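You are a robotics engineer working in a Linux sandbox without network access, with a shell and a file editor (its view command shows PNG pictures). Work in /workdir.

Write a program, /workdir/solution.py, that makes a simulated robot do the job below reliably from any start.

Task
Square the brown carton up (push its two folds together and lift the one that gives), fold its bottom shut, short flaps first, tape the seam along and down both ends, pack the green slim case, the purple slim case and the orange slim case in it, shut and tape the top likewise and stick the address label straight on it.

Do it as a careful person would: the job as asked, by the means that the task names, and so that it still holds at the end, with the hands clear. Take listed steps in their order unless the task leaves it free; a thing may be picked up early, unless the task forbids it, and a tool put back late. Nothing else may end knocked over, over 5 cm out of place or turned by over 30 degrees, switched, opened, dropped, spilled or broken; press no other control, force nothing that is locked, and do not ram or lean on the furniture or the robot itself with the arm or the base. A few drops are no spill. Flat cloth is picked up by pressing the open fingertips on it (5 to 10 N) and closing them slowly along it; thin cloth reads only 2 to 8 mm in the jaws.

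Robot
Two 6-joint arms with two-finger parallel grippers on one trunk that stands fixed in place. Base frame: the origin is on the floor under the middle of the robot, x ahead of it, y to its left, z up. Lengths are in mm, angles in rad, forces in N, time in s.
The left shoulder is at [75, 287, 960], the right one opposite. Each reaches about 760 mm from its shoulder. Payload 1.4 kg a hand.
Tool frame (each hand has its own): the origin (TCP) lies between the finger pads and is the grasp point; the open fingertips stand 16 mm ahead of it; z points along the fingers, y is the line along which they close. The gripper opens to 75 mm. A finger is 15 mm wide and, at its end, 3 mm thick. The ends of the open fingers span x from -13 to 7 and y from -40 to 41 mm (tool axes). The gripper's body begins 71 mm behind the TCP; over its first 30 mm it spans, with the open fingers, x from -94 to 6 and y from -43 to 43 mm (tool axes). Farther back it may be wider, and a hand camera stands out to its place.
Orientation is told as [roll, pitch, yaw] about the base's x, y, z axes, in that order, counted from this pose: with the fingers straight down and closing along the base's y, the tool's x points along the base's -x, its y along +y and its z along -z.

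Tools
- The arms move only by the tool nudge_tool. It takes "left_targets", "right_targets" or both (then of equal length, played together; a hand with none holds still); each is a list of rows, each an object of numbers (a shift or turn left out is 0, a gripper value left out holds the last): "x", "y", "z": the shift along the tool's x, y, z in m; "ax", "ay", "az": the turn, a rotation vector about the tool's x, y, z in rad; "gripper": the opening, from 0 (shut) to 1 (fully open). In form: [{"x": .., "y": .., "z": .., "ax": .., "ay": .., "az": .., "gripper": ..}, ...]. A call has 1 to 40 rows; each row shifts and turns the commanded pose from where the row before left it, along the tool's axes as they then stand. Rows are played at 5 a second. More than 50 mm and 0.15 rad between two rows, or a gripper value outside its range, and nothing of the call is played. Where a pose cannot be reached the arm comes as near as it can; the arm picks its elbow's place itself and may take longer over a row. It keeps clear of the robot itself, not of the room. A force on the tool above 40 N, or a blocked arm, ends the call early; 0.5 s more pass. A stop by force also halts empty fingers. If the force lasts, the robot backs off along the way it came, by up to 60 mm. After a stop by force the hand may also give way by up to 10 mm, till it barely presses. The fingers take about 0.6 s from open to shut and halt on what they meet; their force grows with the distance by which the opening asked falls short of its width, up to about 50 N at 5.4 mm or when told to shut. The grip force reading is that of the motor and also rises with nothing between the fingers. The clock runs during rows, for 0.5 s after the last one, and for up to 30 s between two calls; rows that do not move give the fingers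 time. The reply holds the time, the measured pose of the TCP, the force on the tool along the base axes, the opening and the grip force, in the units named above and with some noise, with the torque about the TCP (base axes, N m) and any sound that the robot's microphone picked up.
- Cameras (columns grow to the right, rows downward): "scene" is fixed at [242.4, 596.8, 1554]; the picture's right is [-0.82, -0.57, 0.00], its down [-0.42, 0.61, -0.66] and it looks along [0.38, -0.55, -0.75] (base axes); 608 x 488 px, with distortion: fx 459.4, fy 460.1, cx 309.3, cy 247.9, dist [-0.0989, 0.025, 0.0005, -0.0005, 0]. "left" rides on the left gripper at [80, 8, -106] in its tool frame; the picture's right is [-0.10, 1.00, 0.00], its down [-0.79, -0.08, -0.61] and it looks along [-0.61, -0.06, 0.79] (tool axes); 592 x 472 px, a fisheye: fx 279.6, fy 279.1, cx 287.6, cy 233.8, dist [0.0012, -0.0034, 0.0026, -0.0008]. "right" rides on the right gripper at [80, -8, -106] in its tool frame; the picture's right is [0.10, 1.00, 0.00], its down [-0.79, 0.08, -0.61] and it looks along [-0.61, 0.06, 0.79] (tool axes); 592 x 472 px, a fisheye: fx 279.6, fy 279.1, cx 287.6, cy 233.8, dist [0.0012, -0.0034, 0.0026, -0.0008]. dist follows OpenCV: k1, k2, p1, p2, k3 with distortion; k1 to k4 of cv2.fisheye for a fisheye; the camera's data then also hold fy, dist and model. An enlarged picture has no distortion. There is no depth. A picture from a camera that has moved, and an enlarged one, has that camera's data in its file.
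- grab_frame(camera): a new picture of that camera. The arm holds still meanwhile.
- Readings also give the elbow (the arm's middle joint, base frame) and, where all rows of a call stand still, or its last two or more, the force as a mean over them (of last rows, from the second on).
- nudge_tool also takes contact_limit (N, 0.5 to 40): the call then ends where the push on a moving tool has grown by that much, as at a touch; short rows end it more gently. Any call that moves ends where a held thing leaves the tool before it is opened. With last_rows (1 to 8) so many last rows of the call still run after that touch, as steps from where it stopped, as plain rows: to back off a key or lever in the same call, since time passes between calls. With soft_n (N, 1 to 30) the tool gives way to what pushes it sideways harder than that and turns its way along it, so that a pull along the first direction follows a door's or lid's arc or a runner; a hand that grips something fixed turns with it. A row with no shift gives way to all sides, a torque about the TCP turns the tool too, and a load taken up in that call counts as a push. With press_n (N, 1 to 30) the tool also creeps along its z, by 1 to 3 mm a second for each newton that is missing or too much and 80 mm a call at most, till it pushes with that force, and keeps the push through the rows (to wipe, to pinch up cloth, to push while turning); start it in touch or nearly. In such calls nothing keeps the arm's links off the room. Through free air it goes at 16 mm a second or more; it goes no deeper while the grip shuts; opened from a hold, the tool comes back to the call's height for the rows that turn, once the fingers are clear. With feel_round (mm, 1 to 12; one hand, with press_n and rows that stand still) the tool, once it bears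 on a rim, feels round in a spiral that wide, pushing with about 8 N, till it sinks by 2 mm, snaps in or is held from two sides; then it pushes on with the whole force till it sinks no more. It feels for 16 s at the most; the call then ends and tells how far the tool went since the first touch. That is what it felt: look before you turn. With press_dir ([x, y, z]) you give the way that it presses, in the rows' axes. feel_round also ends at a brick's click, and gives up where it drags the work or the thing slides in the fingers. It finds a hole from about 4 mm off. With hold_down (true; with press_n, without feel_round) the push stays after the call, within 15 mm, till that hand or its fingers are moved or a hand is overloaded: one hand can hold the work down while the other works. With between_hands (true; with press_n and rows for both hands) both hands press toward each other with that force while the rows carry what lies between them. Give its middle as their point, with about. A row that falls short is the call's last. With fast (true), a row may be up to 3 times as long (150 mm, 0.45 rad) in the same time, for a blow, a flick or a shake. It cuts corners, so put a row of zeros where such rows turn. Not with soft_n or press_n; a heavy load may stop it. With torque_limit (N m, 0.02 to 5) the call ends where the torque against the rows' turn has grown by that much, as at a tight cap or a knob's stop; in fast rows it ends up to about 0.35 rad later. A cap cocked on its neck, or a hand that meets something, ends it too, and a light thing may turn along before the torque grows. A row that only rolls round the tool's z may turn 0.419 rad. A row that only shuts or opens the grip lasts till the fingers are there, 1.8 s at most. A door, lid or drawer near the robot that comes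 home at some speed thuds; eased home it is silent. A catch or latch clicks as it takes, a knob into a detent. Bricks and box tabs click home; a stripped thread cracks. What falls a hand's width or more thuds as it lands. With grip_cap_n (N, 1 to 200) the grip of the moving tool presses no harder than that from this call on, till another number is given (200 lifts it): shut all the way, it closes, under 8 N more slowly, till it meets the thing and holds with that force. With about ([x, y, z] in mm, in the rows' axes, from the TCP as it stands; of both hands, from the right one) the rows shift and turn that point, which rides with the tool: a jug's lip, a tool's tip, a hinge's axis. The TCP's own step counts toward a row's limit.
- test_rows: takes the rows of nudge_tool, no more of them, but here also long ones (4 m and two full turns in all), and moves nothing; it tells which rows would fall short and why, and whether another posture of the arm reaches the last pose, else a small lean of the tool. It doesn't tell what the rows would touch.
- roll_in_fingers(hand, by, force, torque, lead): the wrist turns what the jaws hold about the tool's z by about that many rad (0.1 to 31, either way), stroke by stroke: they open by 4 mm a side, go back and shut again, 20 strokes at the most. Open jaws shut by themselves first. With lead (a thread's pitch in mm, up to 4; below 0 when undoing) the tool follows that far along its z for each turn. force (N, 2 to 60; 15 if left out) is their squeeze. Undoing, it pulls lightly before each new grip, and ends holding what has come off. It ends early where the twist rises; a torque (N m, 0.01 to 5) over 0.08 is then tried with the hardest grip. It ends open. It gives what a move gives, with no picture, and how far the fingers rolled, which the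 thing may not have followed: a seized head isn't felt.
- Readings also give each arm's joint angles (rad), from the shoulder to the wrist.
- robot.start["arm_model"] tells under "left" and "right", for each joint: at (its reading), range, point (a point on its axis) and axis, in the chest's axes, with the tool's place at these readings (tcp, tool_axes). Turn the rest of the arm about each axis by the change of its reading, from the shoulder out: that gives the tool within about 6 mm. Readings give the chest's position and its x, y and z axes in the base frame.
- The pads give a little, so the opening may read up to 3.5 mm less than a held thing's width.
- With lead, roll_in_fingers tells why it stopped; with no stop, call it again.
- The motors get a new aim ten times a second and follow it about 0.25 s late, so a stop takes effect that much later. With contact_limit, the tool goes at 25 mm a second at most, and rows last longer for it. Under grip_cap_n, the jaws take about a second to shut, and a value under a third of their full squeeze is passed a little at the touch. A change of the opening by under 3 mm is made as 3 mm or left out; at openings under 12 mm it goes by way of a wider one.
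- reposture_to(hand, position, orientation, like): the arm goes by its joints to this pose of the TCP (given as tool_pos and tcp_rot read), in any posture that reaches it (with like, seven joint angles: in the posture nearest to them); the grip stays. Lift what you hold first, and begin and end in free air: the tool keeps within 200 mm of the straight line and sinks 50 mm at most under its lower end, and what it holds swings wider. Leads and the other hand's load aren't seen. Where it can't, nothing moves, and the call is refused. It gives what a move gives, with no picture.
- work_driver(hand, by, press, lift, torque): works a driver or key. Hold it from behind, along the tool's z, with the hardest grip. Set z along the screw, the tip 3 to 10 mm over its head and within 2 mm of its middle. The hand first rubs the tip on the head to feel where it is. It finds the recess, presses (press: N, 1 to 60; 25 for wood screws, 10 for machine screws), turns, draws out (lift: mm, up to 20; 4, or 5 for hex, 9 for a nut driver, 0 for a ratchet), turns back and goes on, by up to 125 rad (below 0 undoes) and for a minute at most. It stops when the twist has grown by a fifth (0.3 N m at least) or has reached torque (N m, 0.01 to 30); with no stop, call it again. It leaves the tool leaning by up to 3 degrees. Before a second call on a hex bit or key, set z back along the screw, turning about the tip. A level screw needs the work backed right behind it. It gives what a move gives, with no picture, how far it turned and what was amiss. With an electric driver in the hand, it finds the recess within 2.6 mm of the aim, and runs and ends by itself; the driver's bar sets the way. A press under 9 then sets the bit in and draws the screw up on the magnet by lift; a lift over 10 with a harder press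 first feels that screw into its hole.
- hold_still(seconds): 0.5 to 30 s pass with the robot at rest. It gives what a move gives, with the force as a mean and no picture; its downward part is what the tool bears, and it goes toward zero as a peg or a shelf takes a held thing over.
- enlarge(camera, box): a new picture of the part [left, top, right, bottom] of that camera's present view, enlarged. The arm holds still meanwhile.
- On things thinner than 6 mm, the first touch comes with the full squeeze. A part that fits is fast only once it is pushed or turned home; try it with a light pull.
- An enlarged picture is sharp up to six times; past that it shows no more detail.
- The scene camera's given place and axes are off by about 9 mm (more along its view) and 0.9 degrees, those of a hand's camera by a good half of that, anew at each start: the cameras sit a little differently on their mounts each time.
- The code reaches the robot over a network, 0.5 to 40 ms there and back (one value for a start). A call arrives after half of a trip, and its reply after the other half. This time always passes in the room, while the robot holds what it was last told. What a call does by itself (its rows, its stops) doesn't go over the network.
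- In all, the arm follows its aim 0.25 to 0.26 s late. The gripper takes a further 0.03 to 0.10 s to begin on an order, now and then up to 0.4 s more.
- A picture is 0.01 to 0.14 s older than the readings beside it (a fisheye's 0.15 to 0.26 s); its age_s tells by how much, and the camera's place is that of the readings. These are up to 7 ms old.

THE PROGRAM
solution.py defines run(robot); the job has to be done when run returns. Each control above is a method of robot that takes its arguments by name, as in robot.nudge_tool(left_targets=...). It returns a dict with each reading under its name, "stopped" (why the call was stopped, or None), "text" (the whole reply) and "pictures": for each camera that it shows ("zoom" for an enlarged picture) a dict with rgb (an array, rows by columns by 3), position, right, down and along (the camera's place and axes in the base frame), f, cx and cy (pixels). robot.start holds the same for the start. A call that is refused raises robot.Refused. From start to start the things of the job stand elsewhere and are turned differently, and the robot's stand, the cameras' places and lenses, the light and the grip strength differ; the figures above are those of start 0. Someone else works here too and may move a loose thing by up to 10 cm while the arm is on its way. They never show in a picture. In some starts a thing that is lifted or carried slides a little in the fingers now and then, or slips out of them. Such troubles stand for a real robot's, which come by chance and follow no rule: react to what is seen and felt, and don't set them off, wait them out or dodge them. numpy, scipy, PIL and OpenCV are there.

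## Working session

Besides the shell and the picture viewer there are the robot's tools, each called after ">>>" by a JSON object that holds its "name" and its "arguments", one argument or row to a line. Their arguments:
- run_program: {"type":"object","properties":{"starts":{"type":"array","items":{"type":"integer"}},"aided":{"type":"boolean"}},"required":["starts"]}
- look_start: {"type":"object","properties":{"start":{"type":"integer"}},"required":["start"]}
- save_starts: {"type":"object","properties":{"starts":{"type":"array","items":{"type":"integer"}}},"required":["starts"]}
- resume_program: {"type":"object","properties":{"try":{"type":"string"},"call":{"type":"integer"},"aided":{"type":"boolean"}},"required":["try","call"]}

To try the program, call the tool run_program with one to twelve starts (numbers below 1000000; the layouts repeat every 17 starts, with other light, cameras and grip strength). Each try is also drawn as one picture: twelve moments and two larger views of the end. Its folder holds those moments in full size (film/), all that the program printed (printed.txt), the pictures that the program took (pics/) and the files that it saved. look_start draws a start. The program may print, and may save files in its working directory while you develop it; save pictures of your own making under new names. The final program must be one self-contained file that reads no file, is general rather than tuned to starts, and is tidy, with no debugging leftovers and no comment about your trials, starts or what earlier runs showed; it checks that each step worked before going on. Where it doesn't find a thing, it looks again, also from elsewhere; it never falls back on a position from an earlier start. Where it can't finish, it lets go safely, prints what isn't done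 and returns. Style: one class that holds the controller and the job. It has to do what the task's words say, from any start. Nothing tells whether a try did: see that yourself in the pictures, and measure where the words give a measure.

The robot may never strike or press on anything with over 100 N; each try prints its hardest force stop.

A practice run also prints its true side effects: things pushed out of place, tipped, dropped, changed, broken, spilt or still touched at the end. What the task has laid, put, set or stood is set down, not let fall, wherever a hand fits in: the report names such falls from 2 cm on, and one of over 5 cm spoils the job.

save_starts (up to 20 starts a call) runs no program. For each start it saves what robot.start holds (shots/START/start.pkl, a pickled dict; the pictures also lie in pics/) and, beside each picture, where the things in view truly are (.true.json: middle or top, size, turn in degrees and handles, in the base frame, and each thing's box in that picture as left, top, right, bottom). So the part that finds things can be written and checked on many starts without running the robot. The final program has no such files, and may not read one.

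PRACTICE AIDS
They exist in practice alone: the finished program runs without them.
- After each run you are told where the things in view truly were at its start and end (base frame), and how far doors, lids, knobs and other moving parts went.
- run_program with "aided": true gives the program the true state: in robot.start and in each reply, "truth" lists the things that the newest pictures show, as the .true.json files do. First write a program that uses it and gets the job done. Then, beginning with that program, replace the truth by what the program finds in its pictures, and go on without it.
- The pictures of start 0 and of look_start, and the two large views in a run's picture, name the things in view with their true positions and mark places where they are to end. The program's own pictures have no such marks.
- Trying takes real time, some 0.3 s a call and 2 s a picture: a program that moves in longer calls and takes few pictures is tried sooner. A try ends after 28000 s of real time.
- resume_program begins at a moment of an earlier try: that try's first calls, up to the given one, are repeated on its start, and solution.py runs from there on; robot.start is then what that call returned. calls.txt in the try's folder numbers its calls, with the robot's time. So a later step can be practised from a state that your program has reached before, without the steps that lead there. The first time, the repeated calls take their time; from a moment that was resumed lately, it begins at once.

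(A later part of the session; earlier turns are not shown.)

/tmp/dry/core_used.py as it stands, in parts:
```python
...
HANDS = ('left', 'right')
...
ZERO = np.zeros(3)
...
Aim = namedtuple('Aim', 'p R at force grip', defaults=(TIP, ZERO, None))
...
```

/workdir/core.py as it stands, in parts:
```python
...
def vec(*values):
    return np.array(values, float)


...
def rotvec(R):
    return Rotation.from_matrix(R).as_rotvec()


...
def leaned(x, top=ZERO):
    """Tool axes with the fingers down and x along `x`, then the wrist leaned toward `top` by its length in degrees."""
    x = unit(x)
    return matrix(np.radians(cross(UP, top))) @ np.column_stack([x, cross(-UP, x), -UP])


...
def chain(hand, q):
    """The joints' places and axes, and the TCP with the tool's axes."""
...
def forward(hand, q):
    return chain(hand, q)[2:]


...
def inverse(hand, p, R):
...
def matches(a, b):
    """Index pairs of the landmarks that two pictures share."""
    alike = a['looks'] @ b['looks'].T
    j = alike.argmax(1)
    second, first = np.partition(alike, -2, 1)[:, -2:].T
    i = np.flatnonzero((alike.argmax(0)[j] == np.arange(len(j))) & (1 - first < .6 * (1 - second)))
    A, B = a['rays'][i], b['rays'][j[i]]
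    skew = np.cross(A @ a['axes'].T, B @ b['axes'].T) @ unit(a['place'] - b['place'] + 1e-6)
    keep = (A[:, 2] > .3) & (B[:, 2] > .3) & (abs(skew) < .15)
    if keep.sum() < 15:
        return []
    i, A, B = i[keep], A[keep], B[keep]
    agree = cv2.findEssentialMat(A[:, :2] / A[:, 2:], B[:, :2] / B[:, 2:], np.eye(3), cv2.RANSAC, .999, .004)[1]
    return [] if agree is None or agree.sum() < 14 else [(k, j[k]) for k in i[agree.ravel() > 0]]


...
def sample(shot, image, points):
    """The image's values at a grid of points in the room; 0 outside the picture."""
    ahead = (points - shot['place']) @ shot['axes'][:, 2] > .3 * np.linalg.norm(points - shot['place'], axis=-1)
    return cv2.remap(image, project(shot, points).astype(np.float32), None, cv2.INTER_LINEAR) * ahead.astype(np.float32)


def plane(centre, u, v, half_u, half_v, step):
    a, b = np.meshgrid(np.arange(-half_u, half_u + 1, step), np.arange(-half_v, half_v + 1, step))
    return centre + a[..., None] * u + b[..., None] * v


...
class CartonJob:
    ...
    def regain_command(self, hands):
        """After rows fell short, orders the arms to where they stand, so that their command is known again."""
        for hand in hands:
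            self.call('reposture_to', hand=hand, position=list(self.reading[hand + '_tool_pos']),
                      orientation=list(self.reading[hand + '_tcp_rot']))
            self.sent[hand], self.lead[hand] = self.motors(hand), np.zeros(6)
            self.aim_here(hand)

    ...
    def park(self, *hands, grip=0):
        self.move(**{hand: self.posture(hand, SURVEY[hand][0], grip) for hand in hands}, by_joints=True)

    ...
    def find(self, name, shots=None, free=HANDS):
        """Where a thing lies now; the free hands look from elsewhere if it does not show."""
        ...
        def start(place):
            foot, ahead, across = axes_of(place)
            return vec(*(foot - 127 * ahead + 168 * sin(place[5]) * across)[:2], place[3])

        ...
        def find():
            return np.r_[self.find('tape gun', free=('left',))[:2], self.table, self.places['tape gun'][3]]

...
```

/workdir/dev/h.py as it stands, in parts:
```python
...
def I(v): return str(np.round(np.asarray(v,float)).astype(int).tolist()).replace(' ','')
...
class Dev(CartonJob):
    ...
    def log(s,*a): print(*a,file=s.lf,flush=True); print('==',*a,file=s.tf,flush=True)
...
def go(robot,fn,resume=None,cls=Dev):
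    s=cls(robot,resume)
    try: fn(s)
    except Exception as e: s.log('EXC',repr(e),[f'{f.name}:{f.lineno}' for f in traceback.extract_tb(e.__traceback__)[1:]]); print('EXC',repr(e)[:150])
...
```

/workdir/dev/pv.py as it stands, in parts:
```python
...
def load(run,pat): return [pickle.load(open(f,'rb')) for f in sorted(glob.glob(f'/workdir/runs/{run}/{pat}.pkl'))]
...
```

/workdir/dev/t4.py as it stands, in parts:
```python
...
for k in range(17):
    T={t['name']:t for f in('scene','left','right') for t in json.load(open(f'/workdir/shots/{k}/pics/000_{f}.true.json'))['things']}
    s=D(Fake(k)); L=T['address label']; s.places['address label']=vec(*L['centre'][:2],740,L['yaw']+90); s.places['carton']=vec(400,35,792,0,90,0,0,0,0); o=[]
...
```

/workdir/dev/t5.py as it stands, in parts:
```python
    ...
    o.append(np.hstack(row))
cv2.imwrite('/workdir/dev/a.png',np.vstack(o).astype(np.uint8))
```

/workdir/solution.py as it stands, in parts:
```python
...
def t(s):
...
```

>>> {"name": "run_program", "arguments": {
  "starts": [4]
}}

```text
start 4: the program ran to its end; ended at 78 s after 20 calls; force stops 0; side effects: none; picture: runs/101_start4/film.png
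truly, at the start (base frame, mm): brown carton middle [435.0, 235.0, 742.0], turned -90.0 degrees; green slim case middle [317.0, -175.0, 759.0], turned -90.0 degrees; brown carton inside top [390.0, 235.0, 828.0], turned -90.0 degrees; purple slim case middle [401.0, -175.0, 759.0], turned -90.0 degrees; orange slim case middle [485.0, -175.0, 759.0], turned -90.0 degrees; address label middle [605.0, -180.0, 815.0], turned -90.0 degrees; brown carton right bottom flap middle [345.0, 40.0, 745.0], turned to -0.0 degrees (shut 90.0, open 0.0); brown carton back bottom flap middle [341.0, 65.0, 752.0], turned to 0.0 degrees (shut 90.0, open 0.0); brown carton back wall middle [435.0, 65.0, 752.0], turned to 178.0 degrees (shut 90.0, open 0.0); brown carton front bottom flap middle [341.0, 235.0, 742.0], turned to 0.0 degrees (shut 90.0, open 0.0); brown carton left bottom flap middle [345.0, 260.0, 749.0], turned to 0.0 degrees (shut 90.0, open 0.0); brown carton back top flap middle [529.0, 65.0, 752.0], turned to 0.0 degrees (shut 90.0, open 0.0); brown carton left wall middle [435.0, 260.0, 749.0], turned to 2.0 degrees (shut 90.0, open 0.0); label feeder middle [631.0, -180.0, 777.0], turned -90.0 degrees; brown carton front top flap middle [529.0, 235.0, 742.0], turned to 0.0 degrees (shut 90.0, open 0.0); brown carton left top flap middle [525.0, 260.0, 749.0], turned to 0.0 degrees (shut 90.0, open 0.0)
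truly, at the end (base frame, mm): brown carton middle [435.0, 235.0, 742.0], turned -90.0 degrees; green slim case middle [317.0, -175.0, 759.0], turned -90.0 degrees; brown carton inside top [390.0, 235.0, 828.0], turned -90.0 degrees; purple slim case middle [401.0, -175.0, 759.0], turned -90.0 degrees; orange slim case middle [485.0, -175.0, 759.0], turned -90.0 degrees; address label middle [605.0, -180.0, 815.0], turned -90.0 degrees; brown carton right bottom flap middle [345.0, 40.0, 745.0], turned to -0.0 degrees (shut 90.0, open 0.0); brown carton back bottom flap middle [341.0, 65.0, 752.0], turned to 0.0 degrees (shut 90.0, open 0.0); brown carton right wall middle [435.0, 40.0, 745.0], turned to 2.0 degrees (shut 90.0, open 0.0)
truly, parts that move: brown carton right bottom flap turns from 90 (shut) to 0 (open) degrees: -0 at the start, -0 to -0 on the way, -0 at the end; brown carton back bottom flap turns from 90 (shut) to 0 (open) degrees: 0 at the start, 0 to 0 on the way, 0 at the end; brown carton back wall turns from 90 (shut) to 0 (open) degrees: 178 at the start, 178 to 178 on the way, 178 at the end; brown carton front bottom flap turns from 90 (shut) to 0 (open) degrees: 0 at the start, 0 to 0 on the way, 0 at the end; brown carton left bottom flap turns from 90 (shut) to 0 (open) degrees: 0 at the start, 0 to 0 on the way, 0 at the end; brown carton back top flap turns from 90 (shut) to 0 (open) degrees: 0 at the start, 0 to 0 on the way, 0 at the end; brown carton left wall turns from 90 (shut) to 0 (open) degrees: 2 at the start, 2 to 2 on the way, 2 at the end; brown carton front top flap turns from 90 (shut) to 0 (open) degrees: 0 at the start, 0 to 0 on the way, 0 at the end
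```

```bash
cd /workdir; dev/L 1 330; cat dev/dd.py dev/gap.py | cut -c1-220; sed -n 1,200p src/1_vision.py | grep -n -A22 "def robot_parts"
```

```text
--- 101_start4
5 0.08 [-10,-17,15,5,-11,-12] [] back [-8,-17,13,7,-8,14] []
5 0.003 [-8,-13,10,7,-6,-14] [] back [-8,-11,6,7,-6,11] []
5 -0.04 [-8,-11,4,7,-6,-59] [] back [-7,-11,4,7,-6,-29] []
4 0.08 [-7,109,-265,537,26,-393] [] back [-7,20,-3,15,-18,-57] []
4 0.003 [-5,222,-486,888,49,-626] [] back [-8,25,-13,21,-18,-57] []
4 -0.04 [-5,222,-474,816,99,-583] ['left hand out of reach, approached as far as the arm can: row 15 (row 15: joint 4, 5 at its end (1 is at the shoulder); short by 9.0 mm and 0.052 rad)'] back [-7,15,10,8,39,-52] []
3 0.08 [-7,8,13,-16,59,7] [] back [-5,8,11,21,57,-29] []
3 0.003 [-7,8,11,-18,60,11] [] back [-5,6,11,14,57,-29] []
3 -0.04 [-5,6,13,-63,62,23] ['left hand out of reach, approached as far as the arm can: row 15 (row 15: joint 4 at its end (1 is at the shoulder); short by 8.0 mm and 0.035 rad)'] back [-3,4,25,-21,59,-31] []
from fake import *
class D(Dev):
    def follow(s,shape,guess,*a,**k): return guess
    def find(s,name,*a,**k): return s.places[name]
    def settle(s,*a,**k): pass
    def grip_flaps(s,*a): pass
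    def require(s,*a): pass
    def touch(s,aims,way,force,search=24): s.move(**{h:shifted(a,way*8) for h,a in aims.items()})
def low(): return [(l.split()[2].split('<')[0],l.split()[3],l.split()[-1]) for l in open('trace.txt') if l.startswith('#') and float(l.split()[-1][1:])<.15]
if __name__=='__main__':
 for x,y in((395,48),(445,25)):
  for z in(136.5,52.3):
    s=D(Fake(4)); s.nopics=1; s.park(*HANDS); s.work=vec(x,y,35); s.places['carton']=vec(x+15,y-18,740+z,34,0,90,90,90,90); s.places['tape gun']=vec(400,480,740,12)
    s.turn_gun(); s.twists['left']=0; s.go('right',s.on_flap('left',90)); s.fetch_gun(); s.run_tape(); s.lay_gun_down(); print(x,z,low())
"""clearances from the source's own robot model"""
from dd import *
from scipy.spatial import cKDTree, ConvexHull
def dense(part,n=160,rng=np.random.default_rng(0)):
    i=rng.integers(0,len(part),(n,2)); t=rng.random((n,1)); return np.vstack([part,part[i[:,0]]*t+part[i[:,1]]*(1-t)])
def q_of(h,a): return inverse(h,a.p-a.R@a.at,a.R)
def cloud(h,a,w=0): return [dense(p) for p in robot_parts(h,q_of(h,a),w)]
NM=['f']*8+['rail','motor','cam','upper','fore','wrist','bend']
def gun_cloud(a):
    tcp=a.p-a.R@a.at
    P=[block(np.arange(-110,40,12),(-12,12),(-12,12)),np.array([(80+54*cos(t),-25+54*sin(t),z) for t in range(0,360,15) for z in(-29,0,29)]),np.array([(x,y,z) for x in range(20,199,10) for y in np.linspace(np.interp(x,(2
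    return [p@a.R.T+tcp for p in P]
def between(A,B,na=NM,nb=NM):
    best=(1e9,)
    for i,a in enumerate(A):
        t=cKDTree(a)
        for j,b in enumerate(B): best=min(best,(round(t.query(b)[0].min()),na[i],nb[j]))
    return best
def wrists(a,b):
    A,B=chain('left',q_of('left',a))[0],chain('right',q_of('right',b))[0]; return round(length(A[3]-B[3])),round(length(A[4]-B[4]))
class G(D):
    """logs the least clearance of each move"""
    def lag_for(s,*a): return np.zeros(6)
    def command_for(s,h,q,aim):
        s.wanted[h]=q; return np.clip(q-flex(h,q,np.zeros(6)),LOW+.003,HIGH-.003)
    def push(s,h): return vec(.1,.1,.1)
    def touch(s,aims,way,force,search=24): s.move(**{h:shifted(a,way*(a.p@UP-s.box()[0][2]-52.5-(12 if a.at[0]>99 else 0) if way[2] else 7)) for h,a in aims.items()})
    def call(s,c,**k):
        if c=='nudge_tool' and getattr(s,'watch',0):
            n=len(k.get('left_targets',k.get('right_targets')))
            for i in range(0,n,2):
                r=D.call(s,c,**{a:(b[i:i+2] if a.endswith('targets') else b) for a,b in k.items()})
                A={h:Aim(*forward(h,s.joints(h)),ZERO) for h in HANDS}
                L=cloud('left',A['left'],s.opening('left')); nl=NM
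                if s.held["left"]: L=L+gun_cloud(A['left']); nl=NM+['handle','roll','head']
                s.worst=min(s.worst,between(L,cloud('right',A['right'],s.opening('right')),nl)+wrists(A['left'],A['right']))
            return r
        return D.call(s,c,**k)
    def move(s,*a,**k):
        s.worst=(1e9,); D.move(s,*a,**k)
        if s.worst[0]<getattr(s,'watch',0): print('  ',s.where()[:34],s.worst)
58:def robot_parts(hand, q, opening):
59-    """Point clouds of the arm's convex parts: fingers, rail and motor first."""
60-    places, axes, p, R = chain(hand, q)
61-    profile = ((16, -5, 2), (-12, -31, 7), (-33, -50, 16), (-51, -95, 24), (-70, -95, 26))
62-    parts = [np.vstack([block((x, 7), (s * opening / 2, s * (opening / 2 + thick)), (z,)) for z, x, thick in pair])
63-             for s in (1, -1) for pair in zip(profile, profile[1:])]
64-    parts += [block((-97, -45, 7), (-44, 0, 44), (-68, -92)), rod(vec(-46, 0, -90), vec(-46, 0, -200), 34),
65-              rod(vec(-20, 8 * SIDE[hand], -126), vec(105, 8 * SIDE[hand], -126), 22)]
66-    links = [rod(places[i] - 30 * unit(places[i + 1] - places[i]), places[i + 1] + 30 * unit(places[i + 1] - places[i]), 52)
67-             for i in (1, 2, 3)]
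68-    bend = places[2] + turn(axes[2], -45) @ (places[3] - places[2]) * .3
69-    links.append(np.vstack([rod(places[2], bend, 55), rod(bend, places[3], 45)]))
70-    return [part @ R.T + p for part in parts] + links
71-
72-
73-def hidden(shot, margin):
74-    """Where the arms, or the screens named in the picture, hide the room."""
75-    mask = np.zeros(shot['rgb'].shape[:2], np.uint8)
76-    parts = [part for hand, (q, opening) in shot['arms'].items()
77-             for part in robot_parts(hand, q, opening)[:9 if hand == shot['camera'] else None]]
78-    for part in parts + shot.get('screens', []):
79-        local = (part - shot['place']) @ shot['axes']
80-        local = local[local[:, 2] > .1 * np.linalg.norm(local, axis=1)]
```

```bash
cd /workdir; cat > dev/lay2.py <<'E'
from core import *
import json,sys
ks=[int(a) for a in sys.argv[1:]]; S=.42; tiles=[]
for k in ks:
    T={t['name']:t for f in('scene','left','right') for t in json.load(open(f'/workdir/shots/{k}/pics/000_{f}.true.json'))['things']}
    import pickle; st=pickle.load(open(f'/workdir/shots/{k}/start.pkl','rb')); sh=st['pictures']['scene']
    sh=dict(sh,place=np.array(sh['position']),axes=np.c_[sh['right'],sh['down'],sh['along']],stretch=0,camera='scene')
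    g=plane(vec(500,80,745),-Y,-X,560,380,1/S); im=np.dstack([sample(sh,sh['rgb'][:,:,c].astype(np.float32),g) for c in(2,1,0)]).astype(np.uint8).copy()
    P=lambda p:(int((640-p[1])*S),int((880-p[0])*S))
    for v in range(200,900,100): cv2.line(im,P((v,640)),P((v,625)),(0,255,255)); cv2.putText(im,str(v),P((v,620)),0,.3,(0,255,255))
    for v in range(-400,700,200): cv2.putText(im,str(v),P((130,v+20)),0,.3,(0,255,255))
    cv2.putText(im,str(k),(200,20),0,.7,(0,0,255),2); tiles.append(im)
while len(tiles)%3: tiles.append(tiles[0]*0)
cv2.imwrite('/workdir/dev/a.png',np.vstack([np.hstack(tiles[i:i+3]) for i in range(0,len(tiles),3)]))
E
dev/py dev/lay2.py 1 2 8 15 12 9 6 14 11
```

```text
(no output)
```

View /workdir/dev/a.png

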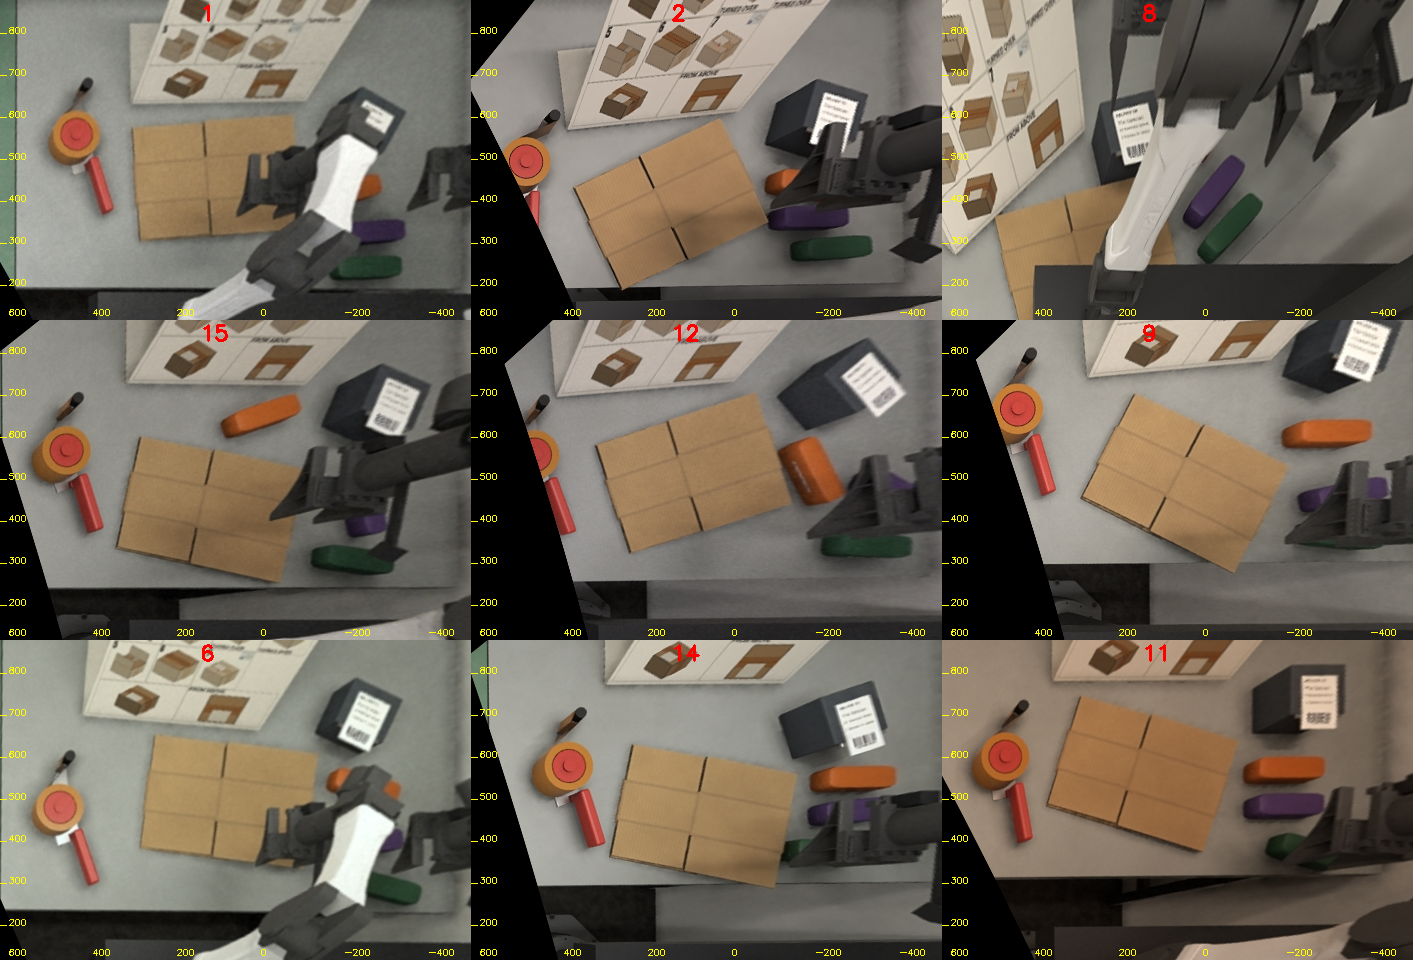

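```bash
cd /workdir
cat > solution.py <<'E'
import sys; sys.path.insert(0,'/workdir/dev')
from h import *
def t(s):
    s.park(*HANDS); h='left'
    A=lambda x,y,z,p:Aim(vec(x,y,z),leaned(-X,(p-90)*X),ZERO)
    s.go(h,A(350,170,930,40),by_joints=True); p0,R0=forward(h,s.sent[h])
    for pitch,z in ((25,902),(31,902),(40,902),(40,947),(8,1025)):
      o=''
      for y in (150,175,200,225):
        for x in range(330,200,-10):
            a=A(x,y,z,pitch); row=dict(zip(('x','y','z','ax','ay','az'),np.r_[R0.T@(a.p-p0)/1000,rotvec(R0.T@a.R)].tolist()))
            r=s.robot.test_rows(left_targets=[row])['text']
            if 'short' in r and 'no row' not in r.lower() and 'none' not in r.lower(): break
        q=inverse(h,a.p,a.R); P=chain(h,q)[0]; cam=a.p+a.R@vec(85,8,-126)
        s.log(pitch,z,y,'x',x,'cam',I(cam),'J4',I(P[3]),'J5',I(P[4]),'q',I(np.degrees(q)),r[r.find('('):][:40] if y>150 else r[:130].replace('\n',' '))
def run(robot): go(robot,t)
E
```

```text
(no output)
```

>>> {"name": "resume_program", "arguments": {
  "try": "101_start4",
  "call": 1
}}

```text
start 4: the program ran to its end; ended at 14 s after 200 calls; force stops 0; side effects: none; picture: runs/102_start4/film.png
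truly, at the start (base frame, mm): brown carton middle [435.0, 235.0, 742.0], turned -90.0 degrees; green slim case middle [317.0, -175.0, 759.0], turned -90.0 degrees; brown carton inside top [390.0, 235.0, 828.0], turned -90.0 degrees; purple slim case middle [401.0, -175.0, 759.0], turned -90.0 degrees; orange slim case middle [485.0, -175.0, 759.0], turned -90.0 degrees; address label middle [605.0, -180.0, 815.0], turned -90.0 degrees; brown carton right bottom flap middle [345.0, 40.0, 745.0], turned to -0.0 degrees (shut 90.0, open 0.0); brown carton back bottom flap middle [341.0, 65.0, 752.0], turned to 0.0 degrees (shut 90.0, open 0.0); brown carton back wall middle [435.0, 65.0, 752.0], turned to 178.0 degrees (shut 90.0, open 0.0); brown carton front bottom flap middle [341.0, 235.0, 742.0], turned to 0.0 degrees (shut 90.0, open 0.0); brown carton left bottom flap middle [345.0, 260.0, 749.0], turned to 0.0 degrees (shut 90.0, open 0.0); brown carton back top flap middle [529.0, 65.0, 752.0], turned to 0.0 degrees (shut 90.0, open 0.0); brown carton left wall middle [435.0, 260.0, 749.0], turned to 2.0 degrees (shut 90.0, open 0.0); label feeder middle [631.0, -180.0, 777.0], turned -90.0 degrees; brown carton front top flap middle [529.0, 235.0, 742.0], turned to 0.0 degrees (shut 90.0, open 0.0); brown carton left top flap middle [525.0, 260.0, 749.0], turned to 0.0 degrees (shut 90.0, open 0.0)
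truly, at the end (base frame, mm): brown carton middle [435.0, 235.0, 742.0], turned -90.0 degrees; green slim case middle [317.0, -175.0, 759.0], turned -90.0 degrees; brown carton inside top [390.0, 235.0, 828.0], turned -90.0 degrees; purple slim case middle [401.0, -175.0, 759.0], turned -90.0 degrees; orange slim case middle [485.0, -175.0, 759.0], turned -90.0 degrees; address label middle [605.0, -180.0, 815.0], turned -90.0 degrees; brown carton front bottom flap middle [341.0, 235.0, 742.0], turned to 0.0 degrees (shut 90.0, open 0.0); brown carton left bottom flap middle [345.0, 260.0, 749.0], turned to 0.0 degrees (shut 90.0, open 0.0); brown carton back bottom flap middle [341.0, 65.0, 752.0], turned to 0.0 degrees (shut 90.0, open 0.0); brown carton left wall middle [435.0, 260.0, 749.0], turned to 2.0 degrees (shut 90.0, open 0.0); brown carton back wall middle [435.0, 65.0, 752.0], turned to 178.0 degrees (shut 90.0, open 0.0); brown carton right bottom flap middle [345.0, 40.0, 745.0], turned to -0.0 degrees (shut 90.0, open 0.0); brown carton right wall middle [435.0, 40.0, 745.0], turned to 2.0 degrees (shut 90.0, open 0.0); brown carton left top flap middle [525.0, 260.0, 749.0], turned to 0.0 degrees (shut 90.0, open 0.0); brown carton front top flap middle [529.0, 235.0, 742.0], turned to 0.0 degrees (shut 90.0, open 0.0); brown carton back top flap middle [529.0, 65.0, 752.0], turned to 0.0 degrees (shut 90.0, open 0.0)
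truly, parts that move: brown carton right bottom flap turns from 90 (shut) to 0 (open) degrees: -0 at the start, -0 to -0 on the way, -0 at the end; brown carton back bottom flap turns from 90 (shut) to 0 (open) degrees: 0 at the start, 0 to 0 on the way, 0 at the end; brown carton back wall turns from 90 (shut) to 0 (open) degrees: 178 at the start, 178 to 178 on the way, 178 at the end; brown carton front bottom flap turns from 90 (shut) to 0 (open) degrees: 0 at the start, 0 to 0 on the way, 0 at the end; brown carton left bottom flap turns from 90 (shut) to 0 (open) degrees: 0 at the start, 0 to 0 on the way, 0 at the end; brown carton back top flap turns from 90 (shut) to 0 (open) degrees: 0 at the start, 0 to 0 on the way, 0 at the end; brown carton left wall turns from 90 (shut) to 0 (open) degrees: 2 at the start, 2 to 2 on the way, 2 at the end; brown carton front top flap turns from 90 (shut) to 0 (open) degrees: 0 at the start, 0 to 0 on the way, 0 at the end
```

```bash
cd /workdir; dev/L 1 210
```

```text
--- 102_start4
25 902 150 x 310 cam [160,158,878] J4 [141,196,1057] J5 [178,150,1012] q [52,-20,161,-14,135,28] left hand would fall short: row 1 (row 1: the arm would meet the robot's body; short by 3.0 mm and 0.017 rad; no 
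25 902 175 x 300 cam [150,183,878] J4 [129,221,1055] J5 [168,175,1012] q [49,-29,165,-11,133,26] (row 1: the arm would meet the robot's b
25 902 200 x 310 cam [160,208,878] J4 [130,241,1051] J5 [178,200,1012] q [40,-33,168,-13,126,20] (row 1: the arm would meet the robot's b
25 902 225 x 310 cam [160,233,878] J4 [123,260,1048] J5 [178,225,1012] q [32,-40,171,-12,119,15] (row 1: the arm would meet the robot's b
31 902 150 x 210 cam [58,158,894] J4 [86,173,1096] J5 [90,150,1025] q [79,-28,154,35,147,69] every row is in reach
31 902 175 x 230 cam [78,183,894] J4 [96,211,1088] J5 [110,175,1025] q [68,-38,160,26,143,52] (row 1: the arm would meet the robot's b
31 902 200 x 250 cam [98,208,894] J4 [101,242,1079] J5 [130,200,1025] q [55,-47,165,19,135,36] (row 1: the arm would meet the robot's b
31 902 225 x 250 cam [98,233,894] J4 [92,266,1074] J5 [130,225,1025] q [47,-58,168,22,129,29] (row 1: the arm would meet the robot's b
40 902 150 x 210 cam [59,158,918] J4 [102,175,1112] J5 [111,150,1043] q [71,-29,151,37,137,62] every row is in reach
40 902 175 x 210 cam [59,183,918] J4 [99,203,1110] J5 [111,175,1043] q [68,-37,155,38,135,58] h
40 902 200 x 220 cam [69,208,918] J4 [101,233,1106] J5 [121,200,1043] q [59,-47,159,36,131,47] (row 1: the arm would meet the robot's b
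40 902 225 x 240 cam [89,233,918] J4 [105,258,1098] J5 [141,225,1043] q [43,-53,161,30,121,31] (row 1: the arm would meet the robot's b
40 947 150 x 210 cam [59,158,963] J4 [102,175,1157] J5 [111,150,1088] q [71,-32,142,49,137,62] every row is in reach
40 947 175 x 210 cam [59,183,963] J4 [99,203,1155] J5 [111,175,1088] q [68,-39,145,50,135,58] h
40 947 200 x 210 cam [59,208,963] J4 [95,231,1153] J5 [111,200,1088] q [63,-48,148,51,133,52] h
40 947 225 x 260 cam [109,233,963] J4 [120,256,1141] J5 [161,225,1088] q [37,-48,151,34,117,26] (row 1: the arm would meet the robot's b
8 1025 150 x 210 cam [73,158,958] J4 [50,122,1160] J5 [51,150,1092] q [93,-20,135,87,171,112] left hand would fall short: row 1 (row 1: the arm can't take that pose from this posture; short by 5.0 mm and 0.017 
8 1025 175 x 210 cam [73,183,958] J4 [49,143,1158] J5 [51,175,1092] q [94,-25,138,93,171,116] (row 1: the arm can't take that pose fro
8 1025 200 x 220 cam [83,208,958] J4 [61,208,1165] J5 [61,200,1092] q [89,-43,144,73,172,84] (row 1: the arm can't take that pose fro
8 1025 225 x 240 cam [103,233,958] J4 [63,288,1125] J5 [81,225,1092] q [74,-70,156,31,162,26] (row 1: the arm would meet the robot's b
```

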